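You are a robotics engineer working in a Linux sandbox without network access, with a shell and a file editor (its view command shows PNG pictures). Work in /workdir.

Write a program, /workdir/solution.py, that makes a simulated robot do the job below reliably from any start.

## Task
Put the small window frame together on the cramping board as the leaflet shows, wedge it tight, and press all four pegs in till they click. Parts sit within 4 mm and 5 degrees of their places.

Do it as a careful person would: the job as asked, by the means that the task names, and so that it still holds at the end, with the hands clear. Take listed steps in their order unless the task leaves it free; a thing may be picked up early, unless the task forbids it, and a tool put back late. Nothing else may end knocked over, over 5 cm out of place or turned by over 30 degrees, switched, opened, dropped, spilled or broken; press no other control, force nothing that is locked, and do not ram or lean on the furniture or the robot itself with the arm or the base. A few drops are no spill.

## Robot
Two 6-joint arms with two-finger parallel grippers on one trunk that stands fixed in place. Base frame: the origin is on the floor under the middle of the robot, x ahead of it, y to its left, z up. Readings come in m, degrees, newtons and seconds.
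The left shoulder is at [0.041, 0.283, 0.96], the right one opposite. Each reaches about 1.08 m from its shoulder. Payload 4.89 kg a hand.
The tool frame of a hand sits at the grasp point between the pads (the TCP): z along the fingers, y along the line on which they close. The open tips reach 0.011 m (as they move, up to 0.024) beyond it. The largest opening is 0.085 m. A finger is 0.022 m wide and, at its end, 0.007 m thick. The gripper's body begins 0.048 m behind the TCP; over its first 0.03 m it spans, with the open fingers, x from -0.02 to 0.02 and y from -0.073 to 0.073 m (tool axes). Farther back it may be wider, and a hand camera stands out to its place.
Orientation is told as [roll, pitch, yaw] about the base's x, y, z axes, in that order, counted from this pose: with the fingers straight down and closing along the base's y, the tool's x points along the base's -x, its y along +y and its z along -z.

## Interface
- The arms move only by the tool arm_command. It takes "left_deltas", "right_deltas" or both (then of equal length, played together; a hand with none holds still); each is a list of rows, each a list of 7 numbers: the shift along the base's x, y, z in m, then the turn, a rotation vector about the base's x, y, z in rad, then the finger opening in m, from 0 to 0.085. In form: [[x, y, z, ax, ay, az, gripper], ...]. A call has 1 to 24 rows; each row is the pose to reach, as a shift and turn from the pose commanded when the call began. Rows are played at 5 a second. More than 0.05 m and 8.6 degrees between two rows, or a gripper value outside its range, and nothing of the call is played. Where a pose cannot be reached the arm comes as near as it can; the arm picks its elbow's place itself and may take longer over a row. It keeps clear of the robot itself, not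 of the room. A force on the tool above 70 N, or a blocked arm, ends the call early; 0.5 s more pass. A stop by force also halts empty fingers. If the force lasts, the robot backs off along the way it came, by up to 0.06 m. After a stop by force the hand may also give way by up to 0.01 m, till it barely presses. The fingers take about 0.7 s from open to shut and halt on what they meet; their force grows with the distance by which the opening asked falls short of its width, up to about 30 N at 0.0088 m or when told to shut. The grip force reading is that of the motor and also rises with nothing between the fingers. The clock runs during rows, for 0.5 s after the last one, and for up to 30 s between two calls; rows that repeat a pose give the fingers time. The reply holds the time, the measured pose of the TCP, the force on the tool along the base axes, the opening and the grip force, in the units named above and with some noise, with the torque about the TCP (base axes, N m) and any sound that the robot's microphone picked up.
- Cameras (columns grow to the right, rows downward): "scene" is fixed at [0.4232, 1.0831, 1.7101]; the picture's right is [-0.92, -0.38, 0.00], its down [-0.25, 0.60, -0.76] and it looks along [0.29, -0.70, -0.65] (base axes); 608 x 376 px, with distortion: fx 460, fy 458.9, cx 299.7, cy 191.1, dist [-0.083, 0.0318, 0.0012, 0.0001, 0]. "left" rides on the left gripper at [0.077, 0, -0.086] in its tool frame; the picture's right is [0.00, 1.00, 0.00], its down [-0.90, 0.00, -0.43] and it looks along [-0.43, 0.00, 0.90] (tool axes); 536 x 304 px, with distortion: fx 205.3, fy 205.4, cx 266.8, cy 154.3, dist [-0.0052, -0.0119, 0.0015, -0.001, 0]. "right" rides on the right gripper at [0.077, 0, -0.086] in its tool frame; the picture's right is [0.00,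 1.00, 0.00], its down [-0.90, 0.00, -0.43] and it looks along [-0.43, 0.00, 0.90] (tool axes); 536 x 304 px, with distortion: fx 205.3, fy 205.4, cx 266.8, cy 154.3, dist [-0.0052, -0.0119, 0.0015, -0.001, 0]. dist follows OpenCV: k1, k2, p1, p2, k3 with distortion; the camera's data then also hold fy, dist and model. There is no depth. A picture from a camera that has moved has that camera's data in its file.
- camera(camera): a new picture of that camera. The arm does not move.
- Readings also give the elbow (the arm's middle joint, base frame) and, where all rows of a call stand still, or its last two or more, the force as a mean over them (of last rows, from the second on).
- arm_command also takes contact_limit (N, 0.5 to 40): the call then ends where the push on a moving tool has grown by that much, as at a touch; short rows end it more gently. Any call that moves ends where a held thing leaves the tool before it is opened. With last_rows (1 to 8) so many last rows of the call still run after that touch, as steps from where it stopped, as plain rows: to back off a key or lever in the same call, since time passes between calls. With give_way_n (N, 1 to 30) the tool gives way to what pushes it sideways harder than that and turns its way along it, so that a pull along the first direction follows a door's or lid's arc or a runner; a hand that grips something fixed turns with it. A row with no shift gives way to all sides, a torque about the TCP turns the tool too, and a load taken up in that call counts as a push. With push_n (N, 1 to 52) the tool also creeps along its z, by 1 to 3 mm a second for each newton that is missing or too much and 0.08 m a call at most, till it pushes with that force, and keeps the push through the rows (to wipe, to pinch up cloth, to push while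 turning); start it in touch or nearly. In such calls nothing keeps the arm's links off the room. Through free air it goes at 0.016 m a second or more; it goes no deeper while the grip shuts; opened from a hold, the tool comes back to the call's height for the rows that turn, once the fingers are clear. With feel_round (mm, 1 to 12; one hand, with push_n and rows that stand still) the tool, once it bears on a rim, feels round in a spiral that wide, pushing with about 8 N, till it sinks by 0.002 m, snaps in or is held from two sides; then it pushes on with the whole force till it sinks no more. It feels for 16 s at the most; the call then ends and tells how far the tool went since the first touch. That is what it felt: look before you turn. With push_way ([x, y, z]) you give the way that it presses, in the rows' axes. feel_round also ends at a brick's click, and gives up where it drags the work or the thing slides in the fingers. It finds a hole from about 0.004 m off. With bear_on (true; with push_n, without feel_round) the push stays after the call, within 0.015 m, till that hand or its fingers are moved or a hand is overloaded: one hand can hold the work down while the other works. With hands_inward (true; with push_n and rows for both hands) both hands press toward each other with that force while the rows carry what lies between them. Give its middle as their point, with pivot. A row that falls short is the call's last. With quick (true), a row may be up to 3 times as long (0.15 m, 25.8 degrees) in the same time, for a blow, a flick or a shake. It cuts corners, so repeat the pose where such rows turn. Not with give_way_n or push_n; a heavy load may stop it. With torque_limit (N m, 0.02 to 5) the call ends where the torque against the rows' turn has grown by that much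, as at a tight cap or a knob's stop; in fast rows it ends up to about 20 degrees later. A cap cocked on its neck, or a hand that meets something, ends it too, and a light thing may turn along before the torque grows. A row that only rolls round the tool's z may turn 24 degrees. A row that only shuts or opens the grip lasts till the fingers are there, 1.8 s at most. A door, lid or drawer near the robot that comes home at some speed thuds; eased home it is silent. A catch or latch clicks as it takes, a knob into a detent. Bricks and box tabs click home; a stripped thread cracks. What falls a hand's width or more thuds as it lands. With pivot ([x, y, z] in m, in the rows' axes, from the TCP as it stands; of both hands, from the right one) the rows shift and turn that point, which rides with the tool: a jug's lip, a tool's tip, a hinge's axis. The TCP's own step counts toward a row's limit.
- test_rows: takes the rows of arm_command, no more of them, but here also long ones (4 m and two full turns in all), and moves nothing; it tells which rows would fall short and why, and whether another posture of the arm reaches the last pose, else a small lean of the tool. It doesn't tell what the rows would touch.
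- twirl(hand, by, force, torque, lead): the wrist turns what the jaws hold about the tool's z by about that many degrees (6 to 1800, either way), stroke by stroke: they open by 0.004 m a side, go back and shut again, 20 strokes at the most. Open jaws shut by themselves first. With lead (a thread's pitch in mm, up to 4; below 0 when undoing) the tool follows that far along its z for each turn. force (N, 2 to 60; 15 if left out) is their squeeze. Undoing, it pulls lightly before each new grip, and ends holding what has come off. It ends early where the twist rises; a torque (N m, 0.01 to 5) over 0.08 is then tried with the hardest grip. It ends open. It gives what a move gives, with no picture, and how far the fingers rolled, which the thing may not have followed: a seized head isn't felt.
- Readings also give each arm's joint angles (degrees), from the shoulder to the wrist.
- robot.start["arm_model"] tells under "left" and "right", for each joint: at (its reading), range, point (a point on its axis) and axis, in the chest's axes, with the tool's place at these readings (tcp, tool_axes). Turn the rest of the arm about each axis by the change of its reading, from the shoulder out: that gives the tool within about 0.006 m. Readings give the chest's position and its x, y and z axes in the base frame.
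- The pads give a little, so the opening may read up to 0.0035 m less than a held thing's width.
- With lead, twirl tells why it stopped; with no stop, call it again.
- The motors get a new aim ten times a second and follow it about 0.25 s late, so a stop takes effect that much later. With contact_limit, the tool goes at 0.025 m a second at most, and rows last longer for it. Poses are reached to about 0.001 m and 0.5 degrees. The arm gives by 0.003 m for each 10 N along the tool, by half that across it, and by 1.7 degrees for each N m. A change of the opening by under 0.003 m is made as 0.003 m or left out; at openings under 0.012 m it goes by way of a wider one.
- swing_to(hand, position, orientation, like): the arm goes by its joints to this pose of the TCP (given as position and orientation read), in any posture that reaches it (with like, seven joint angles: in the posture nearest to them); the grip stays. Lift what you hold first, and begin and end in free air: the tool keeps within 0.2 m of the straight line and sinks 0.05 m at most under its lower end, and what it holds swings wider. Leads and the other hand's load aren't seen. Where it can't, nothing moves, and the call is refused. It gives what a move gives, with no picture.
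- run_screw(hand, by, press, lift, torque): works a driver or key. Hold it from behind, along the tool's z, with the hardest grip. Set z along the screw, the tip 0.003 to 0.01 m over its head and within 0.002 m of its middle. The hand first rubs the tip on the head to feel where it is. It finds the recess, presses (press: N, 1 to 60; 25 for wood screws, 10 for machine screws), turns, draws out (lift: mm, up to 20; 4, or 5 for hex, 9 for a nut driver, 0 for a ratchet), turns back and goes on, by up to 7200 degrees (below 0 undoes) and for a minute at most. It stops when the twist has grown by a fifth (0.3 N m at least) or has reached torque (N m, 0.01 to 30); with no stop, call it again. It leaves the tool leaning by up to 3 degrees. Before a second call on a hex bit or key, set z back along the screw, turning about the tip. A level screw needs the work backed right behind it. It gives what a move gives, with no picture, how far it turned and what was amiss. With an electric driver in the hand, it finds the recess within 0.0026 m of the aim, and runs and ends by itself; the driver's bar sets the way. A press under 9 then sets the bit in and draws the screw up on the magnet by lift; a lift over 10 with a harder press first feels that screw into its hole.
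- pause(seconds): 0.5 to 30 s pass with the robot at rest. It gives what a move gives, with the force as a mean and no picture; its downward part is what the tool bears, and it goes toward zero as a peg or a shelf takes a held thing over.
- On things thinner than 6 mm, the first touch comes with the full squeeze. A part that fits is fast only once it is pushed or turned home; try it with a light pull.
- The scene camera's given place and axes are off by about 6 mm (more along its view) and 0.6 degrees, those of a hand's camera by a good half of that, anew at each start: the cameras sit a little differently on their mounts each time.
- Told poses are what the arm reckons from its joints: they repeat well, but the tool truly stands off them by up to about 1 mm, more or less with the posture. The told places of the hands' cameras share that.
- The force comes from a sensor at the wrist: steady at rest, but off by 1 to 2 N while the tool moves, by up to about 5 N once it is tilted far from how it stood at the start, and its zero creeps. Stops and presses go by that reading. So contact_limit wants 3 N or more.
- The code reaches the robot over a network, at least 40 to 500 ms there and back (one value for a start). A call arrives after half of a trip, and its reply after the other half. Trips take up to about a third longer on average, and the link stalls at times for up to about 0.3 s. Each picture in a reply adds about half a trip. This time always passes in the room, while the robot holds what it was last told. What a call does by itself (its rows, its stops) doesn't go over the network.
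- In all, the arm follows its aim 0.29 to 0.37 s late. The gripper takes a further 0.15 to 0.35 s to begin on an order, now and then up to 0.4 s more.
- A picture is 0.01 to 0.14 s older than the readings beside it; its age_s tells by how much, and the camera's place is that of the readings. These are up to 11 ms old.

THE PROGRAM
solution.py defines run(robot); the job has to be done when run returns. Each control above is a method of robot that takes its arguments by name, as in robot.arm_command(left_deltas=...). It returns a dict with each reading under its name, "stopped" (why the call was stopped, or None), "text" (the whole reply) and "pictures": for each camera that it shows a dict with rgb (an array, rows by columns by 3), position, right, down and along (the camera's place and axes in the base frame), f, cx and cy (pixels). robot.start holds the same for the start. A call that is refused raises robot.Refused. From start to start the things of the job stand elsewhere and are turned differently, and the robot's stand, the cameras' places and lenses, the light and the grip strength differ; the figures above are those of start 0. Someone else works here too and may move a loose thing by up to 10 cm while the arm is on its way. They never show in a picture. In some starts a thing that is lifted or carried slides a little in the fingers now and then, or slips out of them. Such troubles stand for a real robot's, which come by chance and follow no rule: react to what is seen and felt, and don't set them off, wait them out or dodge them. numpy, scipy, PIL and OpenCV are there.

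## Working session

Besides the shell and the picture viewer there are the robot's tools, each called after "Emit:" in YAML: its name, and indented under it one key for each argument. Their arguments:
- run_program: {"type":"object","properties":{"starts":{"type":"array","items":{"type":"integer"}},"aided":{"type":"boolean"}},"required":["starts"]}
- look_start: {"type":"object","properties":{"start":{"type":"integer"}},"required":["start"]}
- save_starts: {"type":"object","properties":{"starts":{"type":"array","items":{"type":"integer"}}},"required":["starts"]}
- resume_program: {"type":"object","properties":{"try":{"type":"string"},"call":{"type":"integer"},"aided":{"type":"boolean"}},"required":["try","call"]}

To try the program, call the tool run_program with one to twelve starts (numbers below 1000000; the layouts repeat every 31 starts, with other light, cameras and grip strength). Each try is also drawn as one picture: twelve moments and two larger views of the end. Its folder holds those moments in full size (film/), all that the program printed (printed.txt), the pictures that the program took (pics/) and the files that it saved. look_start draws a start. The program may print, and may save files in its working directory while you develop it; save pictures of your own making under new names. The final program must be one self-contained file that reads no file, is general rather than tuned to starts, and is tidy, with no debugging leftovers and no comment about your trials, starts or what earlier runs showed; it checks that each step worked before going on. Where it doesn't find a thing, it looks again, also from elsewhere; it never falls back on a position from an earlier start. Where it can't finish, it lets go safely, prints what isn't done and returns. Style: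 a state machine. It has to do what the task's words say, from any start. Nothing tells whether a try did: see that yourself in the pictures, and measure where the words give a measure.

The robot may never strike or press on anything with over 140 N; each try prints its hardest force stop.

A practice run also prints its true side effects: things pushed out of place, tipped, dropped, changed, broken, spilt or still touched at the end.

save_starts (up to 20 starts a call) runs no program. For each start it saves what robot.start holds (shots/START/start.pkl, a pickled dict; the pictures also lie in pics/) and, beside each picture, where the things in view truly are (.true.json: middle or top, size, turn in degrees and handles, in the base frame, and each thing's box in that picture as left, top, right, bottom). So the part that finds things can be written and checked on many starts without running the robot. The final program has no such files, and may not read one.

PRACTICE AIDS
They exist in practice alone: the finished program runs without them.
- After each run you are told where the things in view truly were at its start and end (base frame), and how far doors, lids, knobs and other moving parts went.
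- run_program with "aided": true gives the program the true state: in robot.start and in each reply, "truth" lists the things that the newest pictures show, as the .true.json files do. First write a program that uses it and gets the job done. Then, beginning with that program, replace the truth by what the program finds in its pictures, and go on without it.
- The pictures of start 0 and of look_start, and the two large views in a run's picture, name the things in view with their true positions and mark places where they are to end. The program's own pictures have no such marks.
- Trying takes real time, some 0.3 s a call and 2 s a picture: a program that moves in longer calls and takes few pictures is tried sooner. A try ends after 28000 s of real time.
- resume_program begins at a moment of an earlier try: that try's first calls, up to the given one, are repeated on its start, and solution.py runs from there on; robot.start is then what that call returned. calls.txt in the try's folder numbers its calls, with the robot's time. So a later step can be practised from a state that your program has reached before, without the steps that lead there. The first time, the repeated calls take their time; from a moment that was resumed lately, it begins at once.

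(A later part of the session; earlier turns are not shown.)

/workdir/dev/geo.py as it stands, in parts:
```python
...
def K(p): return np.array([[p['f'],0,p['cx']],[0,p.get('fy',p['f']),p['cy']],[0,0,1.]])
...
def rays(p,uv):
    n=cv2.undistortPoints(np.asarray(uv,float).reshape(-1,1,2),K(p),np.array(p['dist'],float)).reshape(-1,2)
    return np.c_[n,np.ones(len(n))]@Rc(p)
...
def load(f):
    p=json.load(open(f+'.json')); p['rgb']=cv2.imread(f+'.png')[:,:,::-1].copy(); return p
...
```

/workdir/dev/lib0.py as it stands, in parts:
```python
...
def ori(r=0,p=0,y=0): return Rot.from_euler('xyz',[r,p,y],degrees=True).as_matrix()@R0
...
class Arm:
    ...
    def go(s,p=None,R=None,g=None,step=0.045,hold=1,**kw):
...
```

View /workdir/v/a.png

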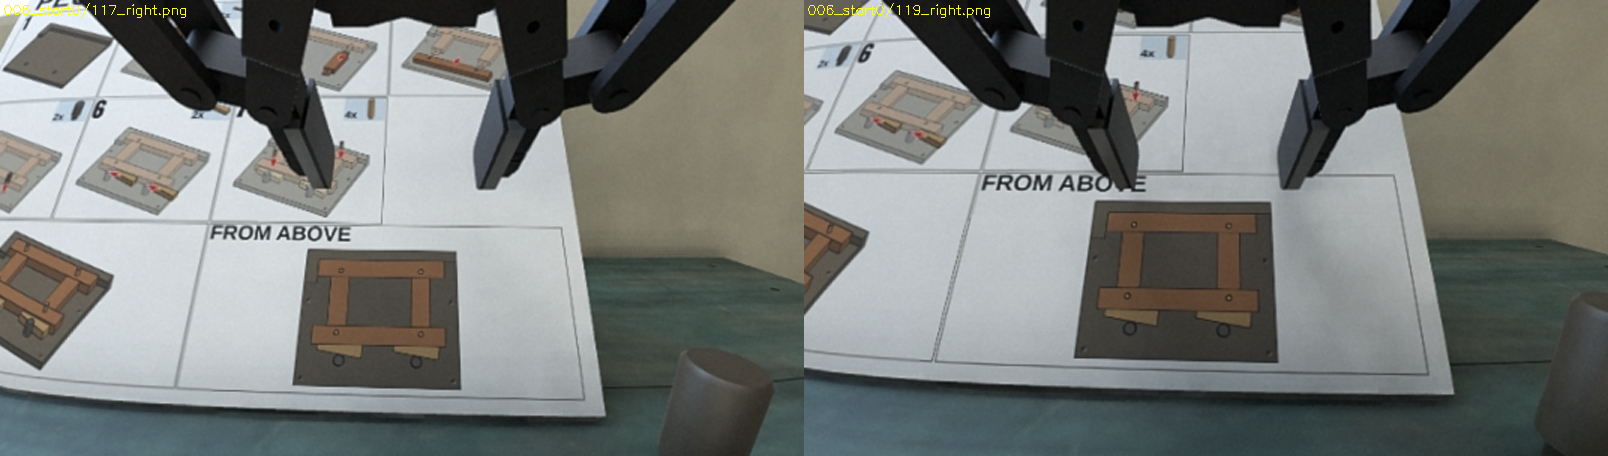

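View /workdir/v/b.png

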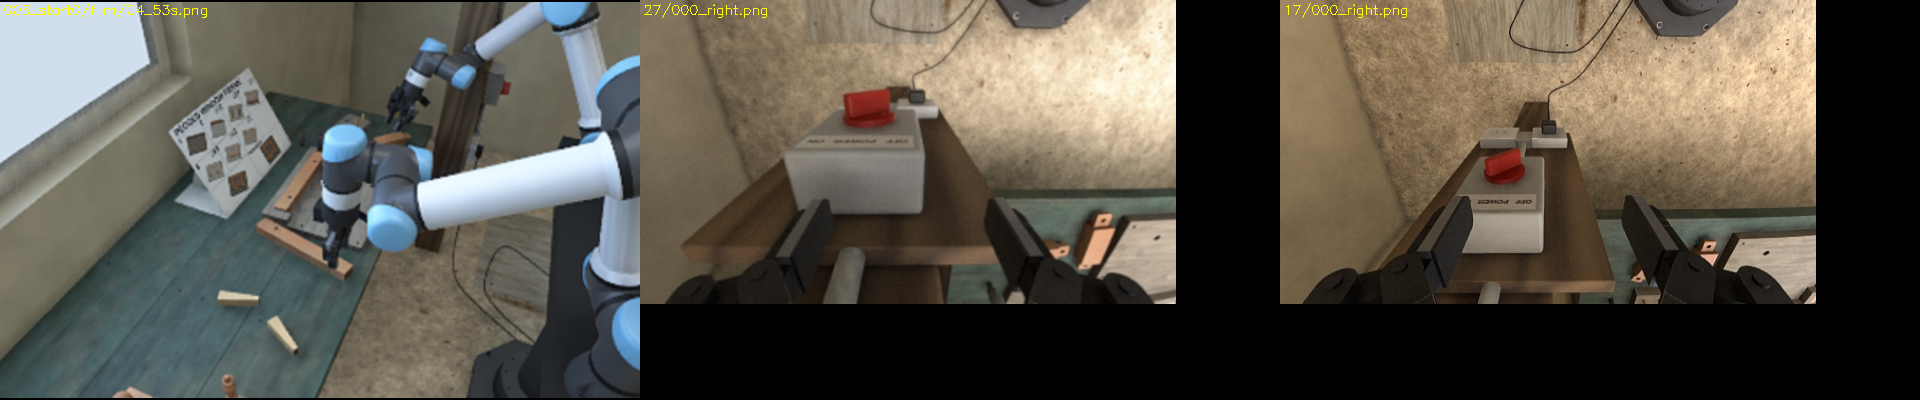

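```bash
cd /workdir/dev; python3 - <<'E'
from geo import *
def onx(p,uv,x):
    r=rays(p,uv); o=np.array(p['position']); return o+r*((x-o[0])/r[:,0])[:,None]
p=pickle.load(open(f'../shots/27/start.pkl','rb'))['pictures']['right']
for x in (0.45,0.46): print(np.round(onx(p,[(43,244),(303,112),(350,195),(146,152),(283,152),(167,213),(282,213)],x)-[0,0.05,0],3))
p=pickle.load(open(f'../shots/17/start.pkl','rb'))['pictures']['right']
for x in (0.5,0.51): print(np.round(onx(p,[(333,281),(288,140),(262,252)],x)-[0.05,0,0],3))
p=load('../runs/006_start0/pics/119_right')
# leaflet drawing
n=lambda u,v:(535-((u-804-0.25)/1.5),303-((v-0.25)/1.5))
c=np.array([n(1096,201),n(1270,202),n(1277,362),n(1074,357)])
und=lambda uv:cv2.undistortPoints(np.asarray(uv,float).reshape(-1,1,2),K(p),np.array(p['dist'],float)).reshape(-1,2)
s=4; H=cv2.getPerspectiveTransform(np.float32([[0,0],[360,0],[360,300],[0,300]])*s+40,np.float32(und(c)))
U,V=np.meshgrid(np.arange(360*s+80),np.arange(300*s+80)); q=cv2.perspectiveTransform(np.stack([U,V],-1).astype('f4').reshape(-1,1,2),H).reshape(-1,2)
uv=cv2.projectPoints(np.c_[q,np.ones(len(q))].astype(float),np.zeros(3),np.zeros(3),K(p),np.array(p['dist'],float))[0].reshape(*U.shape,2).astype('f4')
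im=cv2.remap(p['rgb'],uv[...,0],uv[...,1],cv2.INTER_CUBIC)[:,:,::-1]; im=np.clip(im*1.9,0,255).astype('u1')
P=lambda x,y:(int((180-y)*s+40),int((150-x)*s+40))
for x,y in [(100,95),(100,-95),(-40,95),(-40,-95),(-97.5,85),(-97.5,-85),(-135,165),(-135,-165),(30,165),(30,-165),(-65,150),(-65,-150),(125,150),(85,-150)]: cv2.drawMarker(im,P(x,y),(0,255,0),0,14)
a=np.radians(4.574)
for yd in (85,-85):
    c0=np.array([-75,yd+1.8]); u=np.array([np.sin(a),np.cos(a)]); v=np.array([u[1],-u[0]])
    for k in (c0+50*u+6*v,c0+50*u-6*v,c0-50*u-14*v,c0-50*u+14*v): cv2.drawMarker(im,P(*k),(255,0,0),0,14)
cv2.imwrite('../v/a.png',im[300:])
E
```

```text
[[ 0.45  -0.771  0.998]
 [ 0.45  -0.558  0.67 ]
 [ 0.45  -0.563  0.948]
 [ 0.45  -0.777  0.864]
 [ 0.45  -0.613  0.864]
 [ 0.45  -0.705  0.969]
 [ 0.45  -0.621  0.969]]
[[ 0.46  -0.784  0.99 ]
 [ 0.46  -0.551  0.629]
 [ 0.46  -0.557  0.935]
 [ 0.46  -0.791  0.842]
 [ 0.46  -0.611  0.842]
 [ 0.46  -0.712  0.958]
 [ 0.46  -0.62   0.958]]
[[ 0.45  -0.557  0.995]
 [ 0.45  -0.566  0.652]
 [ 0.45  -0.621  0.964]]
[[ 0.46  -0.554  0.988]
 [ 0.46  -0.563  0.627]
 [ 0.46  -0.622  0.956]]
```

View /workdir/v/a.png

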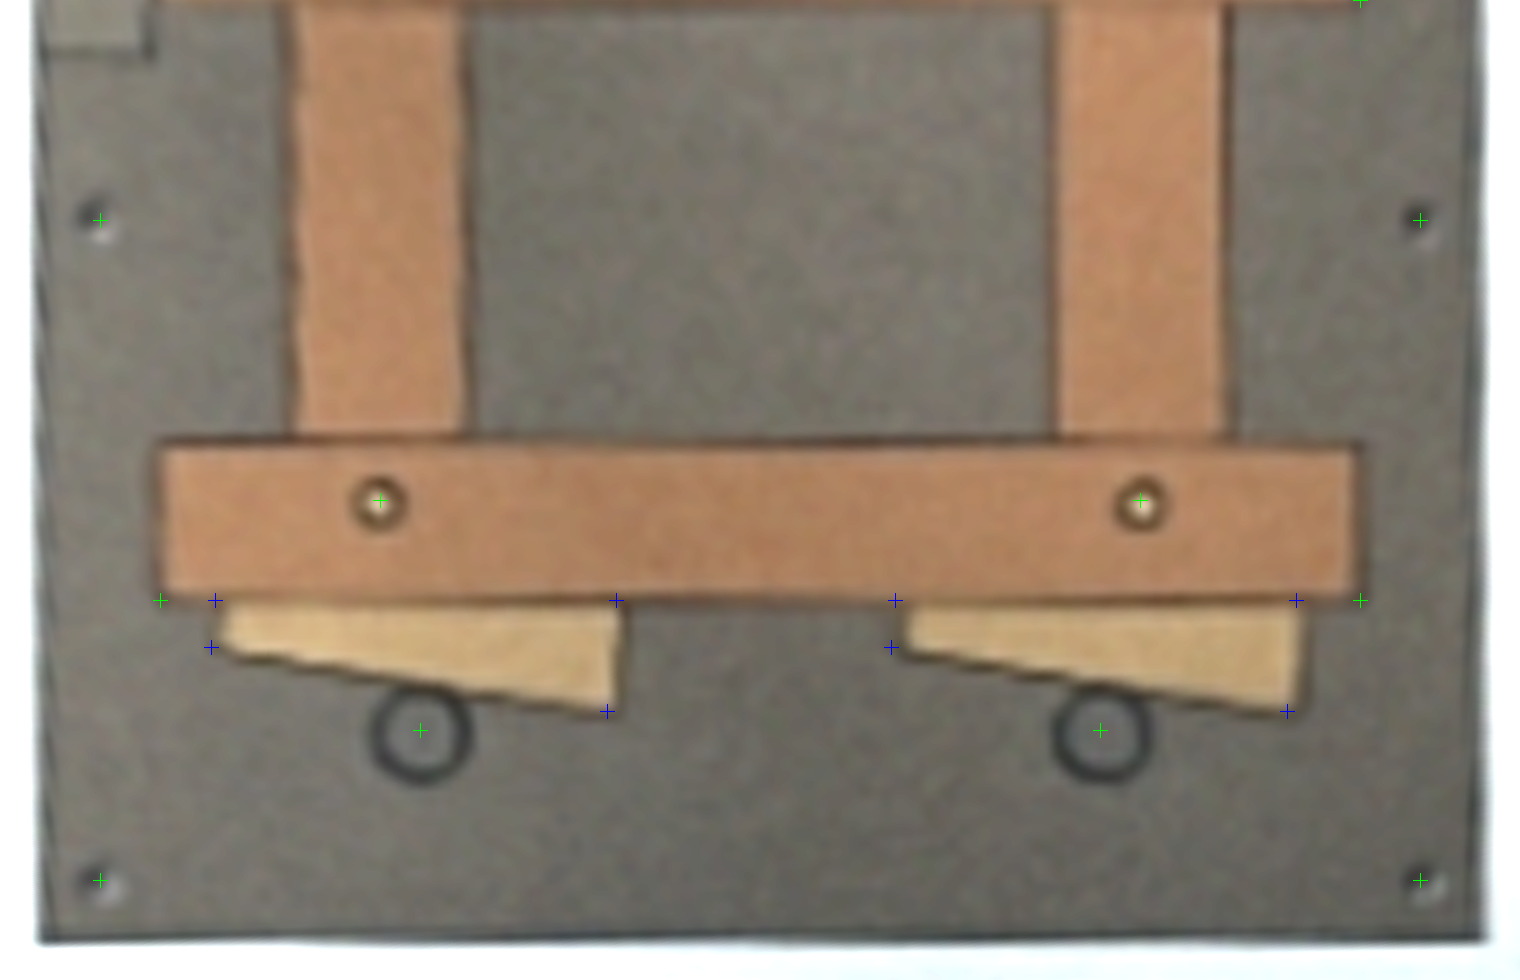

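```bash
cd /workdir; cat dev/lib0.py | sed "s/print('STOP',.*s.sync/s.sync/" > solution.py; cat >> solution.py <<'E'
B=np.array([0.8023,0.0189,0.762])
def ext(w): return 0.011+np.sqrt(0.0575**2-(w/2-0.0055)**2)-0.044
def T(yaw,t=0): return ori(0,-t,yaw)
def tip(p,R,w): return np.array(p)-R[:,2]*ext(w)
def run(robot):
    L=Arm(robot,'left'); Rr=Arm(robot,'right')
    def say(tag,A,rep):
        h=A.h; extra=[l[:70] for l in rep['text'].split('\n') if not l.startswith(('time','left_','right_','chest','left joints','right joints','stops so','hardest'))]
        print(tag,rep['time'],rep[h+'_position'],'cmd',np.round(A.p,4),'F',rep[h+'_ft_force'],'w',rep[h+'_width'],extra,[(k,rep[k]) for k in rep if 'sound' in k]); return rep
    def truth(A,name):
        r=robot.camera(camera=A.h); ts=[t for t in r['truth'] if t['name']==name]
        print('   ',[(t['centre'],t['yaw'],t['tilt']) for t in ts]); return ts
    def near(A,name,p):
        return min(truth(A,name) or [{'centre':[*p[:2],0.77]}],key=lambda t:np.linalg.norm(np.array(t['centre'][:2])-p[:2]))
    up=lambda h:np.array([0,0,h])
    def pick(A,name,p,w,yaw,t,ztip,m=0.006,off=(0,0),zs=0.83):
      for k in range(3):
        R=T(yaw,t); A.go([p[0],p[1],max(A.p[2],zs+0.03)],R,w+2*m); A.go([p[0]-0.02*(t>15),p[1],zs])
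        c=near(A,name,p)['centre']; q=tip([c[0]+off[0],c[1]+off[1],ztip],R,w)
        A.go([q[0],q[1],zs]); say('down',A,A.go(q,step=0.01)); say('grip',A,A.go(g=0,hold=2)); rep=say('lift',A,A.go(q+up(0.07),step=0.02))
        if not rep['stopped'] and rep[A.h+'_width']>w-0.004: return
    pick(L,'frame stile',[0.797,0.356],0.04,1,12,0.749)
    R=T(-90,12); q=tip(B+[0.085,-0.006,0.009],R,0.04)
    L.go([0.8,0.25,q[2]+0.05]); L.go([0.8,0.1,q[2]+0.05],R); L.go(q+up(0.04)); L.go(q+up(0.0005),step=0.01,hold=2)
    say('side',L,L.go(q+[0,0.01,0.0005],step=0.001,contact_limit=5)); L.go(g=0.052,hold=2)
    L.go(L.p+up(0.05))
    R=T(0,12); q=tip(B+[0.045,0,0.010],R,0.06); L.go(q+up(0.05),R,0.06); L.go(q,step=0.01)
    say('push',L,L.go(q+[0.04,0,0],step=0.002,contact_limit=10)); L.go(q); L.go(q+up(0.08)); truth(L,'frame stile')
    L.go([0.65,0.4,0.95],T(0))
    for p,yaw,y,t in (([0.728,-0.336],47,-0.095,0),([0.76,-0.2],2,0.095,25)):
        pick(Rr,'frame rail',p,0.044,yaw,t,0.749+0.005*(t>20),m=0.003)
        R=T(0,t); q=tip(B+[0.030-0.04,y,0.009+0.005*(t>20)],R,0.044)
        Rr.go([0.76,y,q[2]+0.05],R); Rr.go(q,step=0.01)
        say('in',Rr,Rr.go(q+[0.043,0,0],step=0.002,hold=2,contact_limit=15))
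        Rr.go(g=0.06,hold=2); Rr.go(Rr.p+up(0.07)); truth(Rr,'frame rail')
    Rr.go([0.65,-0.3,0.95],T(0))
    pick(L,'frame stile',[0.801,0.255],0.04,-14,0,0.749)
    R=T(90,0); q=tip(B+[-0.045-0.04,0,0.009],R,0.04)
    L.go([0.72,0.1,q[2]+0.05],R); L.go(q+up(0.04)); say('set',L,L.go(q,step=0.01,hold=2)); truth(L,'frame stile')
    for dx in (0.014,0.03,0.04,0.045): say('in',L,L.go(q+[dx,0,0],step=0.002,hold=2,contact_limit=20))
    say('open',L,L.go(g=0.06,hold=2)); L.go(L.p+up(0.08)); truth(L,'frame stile')
    L.go([0.65,0.4,0.95],T(0))
    for p,t,y in (([0.94,-0.216],10,0.085),([1.006,-0.205],25,-0.085)):
        pick(Rr,'round dog',p,0.024,0,t,0.778,zs=0.85); truth(Rr,'round dog')
        R=T(0,t); q=tip(B+[-0.0975,y,0.038],R,0.024)
        Rr.go(q+up(0.05)); Rr.go(q+up(0.003),step=0.02,hold=2); truth(Rr,'round dog')
        for dz in (-0.004,-0.014,-0.018,-0.022): say('dog',Rr,Rr.go(q+up(dz),step=0.002,hold=2,contact_limit=10))
        Rr.go(g=0.04,hold=2); Rr.go(Rr.p+up(0.06)); truth(Rr,'round dog')
    Rr.go([0.65,-0.3,0.95],T(0))
    for p,yaw,y in (([0.875,0.472],18,0.085),([0.73,0.524],-32,-0.085)):
        u=np.array([np.cos(np.radians(yaw)),np.sin(np.radians(yaw))])
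        pick(L,'cramp wedge',p,0.024,yaw,0,0.746,off=u*0.015); truth(L,'cramp wedge')
        R=T(-90-12,0); u=np.array([np.cos(np.radians(-102)),np.sin(np.radians(-102)),0])
        c=B+[-0.075,y-0.012,0.006]+0.05*u; q=tip(c+u*0.015,R,0.024)
        L.go([0.75,0.3,0.86],R); L.go(q+up(0.06)); say('set',L,L.go(q,step=0.01,hold=2)); L.go(g=0.034,hold=2); L.go(q+up(0.06)); truth(L,'cramp wedge')
        R=T(90,0); e=c+u*0.05; q=tip([e[0],e[1]-0.017,0.767],R,0); L.go(q+up(0.08),T(0),0.0); L.go(q+up(0.06),R); say('behind',L,L.go(q,step=0.01))
        q2=tip(B+[-0.080,y-0.05-0.011,0.005],R,0)
        for dy in (-0.015,-0.005,-0.002,0,0.002,0.004,0.006,0.008,0.010,0.012,0.015):
            rep=say('wedge %g'%dy,L,L.go(q2+[0,dy,0],step=0.002,hold=3))
            if rep['left_ft_force'][1]<-30: break
        L.go(L.p+[0,-0.012,0]); L.go(L.p+up(0.07)); truth(L,'cramp wedge'); L.go([0.75,0.3,0.9],T(0))
    L.go([0.65,0.4,0.95],T(0))
    for p,h,t in (([0.881,-0.275],(0.1,0.095),33),([0.871,-0.318],(0.1,-0.095),10),([0.861,-0.361],(-0.04,0.095),0),([0.851,-0.404],(-0.04,-0.095),0)):
        yaw=0 if t<20 else 15
        pick(Rr,'frame peg',p,0.01,yaw-13*(t<20),t,0.786,zs=0.84); truth(Rr,'frame peg')
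        R=T(yaw+15*(t>20),t); q=tip(B+[h[0],h[1],0.03+0.038],R,0.01)
        Rr.go(q+up(0.02),R); Rr.go(q+up(0.003),step=0.02,hold=2); truth(Rr,'frame peg')
        for dz in (-0.003,-0.008,-0.012,-0.016,-0.02,-0.024,-0.028):
            rep=say('peg %g'%dz,Rr,Rr.go(q+up(dz),step=0.002,hold=2))
            if rep['right_ft_force'][2]>10: break
        Rr.go(g=0.025,hold=2); Rr.go(q+up(0.03)); ts=near(Rr,'frame peg',B[:2]+h); Rr.go(g=0,hold=3)
        top=ts['centre'][2]+0.025; q=tip([*(B[:2]+h),top+0.011*np.sin(np.radians(t))],R,0)+np.array([R[0,0],R[1,0],0])*-0.011*(t>5)
        Rr.go(q+up(0.002),step=0.01)
        for dz in np.arange(0.002,0.04,0.003):
            rep=say('press %.3f'%dz,Rr,Rr.go(q-up(dz),step=0.002,hold=2))
            if rep['right_ft_force'][2]>45: break
        Rr.go(q+up(0.03)); truth(Rr,'frame peg')
    Rr.go([0.7,-0.1,0.95],T(0),0.085); robot.camera(camera='right')
E
```

```text
(no output)
```

Emit:
run_program:
  starts: [0]
  aided: true

```text
start 0: the program ran to its end; ended at 545 s after 322 calls; force stops 1, the hardest at 70 N; side effects: none; picture: runs/007_start0/film.png
truly, at the start (base frame, m): frame stile middle [0.801, 0.255, 0.755], turned 166.0 degrees; frame rail middle [0.723, -0.202, 0.755], turned -178.0 degrees; cramp wedge middle [0.73, 0.524, 0.752], turned -32.0 degrees; frame stile middle [0.797, 0.356, 0.755], turned -179.0 degrees; frame rail middle [0.728, -0.336, 0.755], turned 47.0 degrees; cramp wedge middle [0.875, 0.472, 0.752], turned 18.0 degrees; round dog middle [1.006, -0.205, 0.77], turned 105.0 degrees; round dog middle [0.94, -0.216, 0.77], turned -174.0 degrees; frame peg middle [0.881, -0.275, 0.773], turned -13.0 degrees; frame peg middle [0.871, -0.318, 0.773], turned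 -13.0 degrees; frame peg middle [0.861, -0.361, 0.773], turned -13.0 degrees; frame peg middle [0.851, -0.404, 0.773], turned -13.0 degrees
truly, at the end (base frame, m): frame stile middle [0.758, 0.02, 0.777], turned -90.0 degrees; frame rail middle [0.833, 0.115, 0.777], turned 180.0 degrees; cramp wedge middle [0.765, 0.362, 0.752], turned -74.0 degrees; frame stile middle [0.908, 0.02, 0.777], turned 90.0 degrees; frame rail middle [0.833, -0.075, 0.777], turned 0.0 degrees; cramp wedge middle [0.728, 0.107, 0.774], turned -95.0 degrees; round dog middle [0.705, -0.065, 0.772], turned 105.0 degrees; round dog middle [0.705, 0.105, 0.772], turned -171.0 degrees; frame peg middle [0.903, 0.115, 0.791], turned -1.0 degrees; frame peg middle [0.903, -0.075, 0.791], turned 0.0 degrees; frame peg middle [0.763, 0.115, 0.791], turned 1.0 degrees; frame peg middle [0.762, -0.075, 0.791], turned 0.0 degrees; baluster middle [0.738, 0.73, 0.829], turned -90.0 degrees; peg block middle [0.889, -0.345, 0.752], turned -103.0 degrees; drilled block middle [0.738, 0.73, 0.752], turned -90.0 degrees
 0.4, 0.8] w 0.0221 [] []
grip 500.7 [0.8508, -0.4036, 0.8105] cmd [ 0.851  -0.404   0.8105] F [0.1, -0.1, 1.0] w 0.0101 [] []
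lift 502.5 [0.8509, -0.4034, 0.8803] cmd [ 0.851  -0.404   0.8805] F [-0.9, 0.4, 0.4] w 0.0101 [] []
    [([0.903, 0.115, 0.791], -1.0, 0), ([0.903, -0.075, 0.791], 0.0, 0), ([0.763, 0.115, 0.791], 1.0, 0), ([0.851, -0.404, 0.843], -13.0, 1)]
    [([0.903, 0.115, 0.791], -1.0, 0), ([0.903, -0.075, 0.791], 0.0, 0), ([0.763, 0.115, 0.791], 1.0, 0), ([0.762, -0.076, 0.82], 0.0, 0)]
peg -0.003 508.8 [0.7616, -0.0759, 0.8512] cmd [ 0.7623 -0.0761  0.8515] F [0.1, 0.6, 1.0] w 0.0101 [] []
peg -0.008 510.6 [0.7619, -0.0757, 0.8461] cmd [ 0.7623 -0.0761  0.8465] F [-0.1, 0.7, 0.9] w 0.0101 [] []
peg -0.012 512.4 [0.7619, -0.0757, 0.8421] cmd [ 0.7623 -0.0761  0.8425] F [-0.6, 0.5, 0.0] w 0.0101 [] []
peg -0.016 514.1 [0.762, -0.0759, 0.8383] cmd [ 0.7623 -0.0761  0.8385] F [0.0, 0.3, 0.9] w 0.0101 [] []
peg -0.02 515.9 [0.7619, -0.0756, 0.8342] cmd [ 0.7623 -0.0761  0.8345] F [-0.5, 0.6, 0.8] w 0.0101 [] []
peg -0.024 517.6 [0.7618, -0.0757, 0.8302] cmd [ 0.7623 -0.0761  0.8305] F [-0.8, 0.8, 0.7] w 0.0101 [] []
peg -0.028 519.4 [0.7623, -0.0755, 0.8299] cmd [ 0.7623 -0.0761  0.8265] F [-1.7, 0.1, 6.2] w 0.0101 [] []
    [([0.903, 0.115, 0.791], -1.0, 0), ([0.903, -0.075, 0.791], 0.0, 0), ([0.763, 0.115, 0.791], 1.0, 0), ([0.762, -0.075, 0.792], 0.0, 0)]
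press 0.002 528.9 [0.7621, -0.0754, 0.8408] cmd [ 0.7623 -0.0761  0.8392] F [-0.5, 0.1, 4.2] w 0.0 [] []
press 0.005 530.4 [0.762, -0.0754, 0.8405] cmd [ 0.7623 -0.0761  0.8362] F [-0.3, 0.3, 9.7] w 0.0 [] []
press 0.008 532.0 [0.7626, -0.0749, 0.8396] cmd [ 0.7623 -0.0761  0.8332] F [-2.4, -0.3, 12.7] w 0.0 ['heard: snap'] []
press 0.011 533.6 [0.7624, -0.0751, 0.8395] cmd [ 0.7623 -0.0761  0.8302] F [-1.4, 0.4, 17.9] w 0.0 [] []
press 0.014 535.1 [0.7625, -0.075, 0.8394] cmd [ 0.7623 -0.0761  0.8272] F [-3.0, -0.2, 23.3] w 0.0 [] []
press 0.017 536.7 [0.7627, -0.0752, 0.8393] cmd [ 0.7623 -0.0761  0.8242] F [-5.4, 0.1, 29.2] w 0.0 [] []
press 0.020 538.3 [0.7628, -0.075, 0.8393] cmd [ 0.7623 -0.0761  0.8212] F [-6.7, -0.2, 35.2] w 0.0 [] []
press 0.023 539.9 [0.763, -0.0749, 0.8392] cmd [ 0.7623 -0.0761  0.8182] F [-7.6, -0.6, 40.7] w 0.0 [] []
press 0.026 541.5 [0.7632, -0.0748, 0.8391] cmd [ 0.7623 -0.0761  0.8152] F [-9.5, -1.3, 46.7] w 0.0 [] []
    [([0.903, 0.115, 0.791], -1.0, 0), ([0.903, -0.075, 0.791], 0.0, 0), ([0.763, 0.115, 0.791], 1.0, 0), ([0.762, -0.075, 0.791], 0.0, 0)]
```

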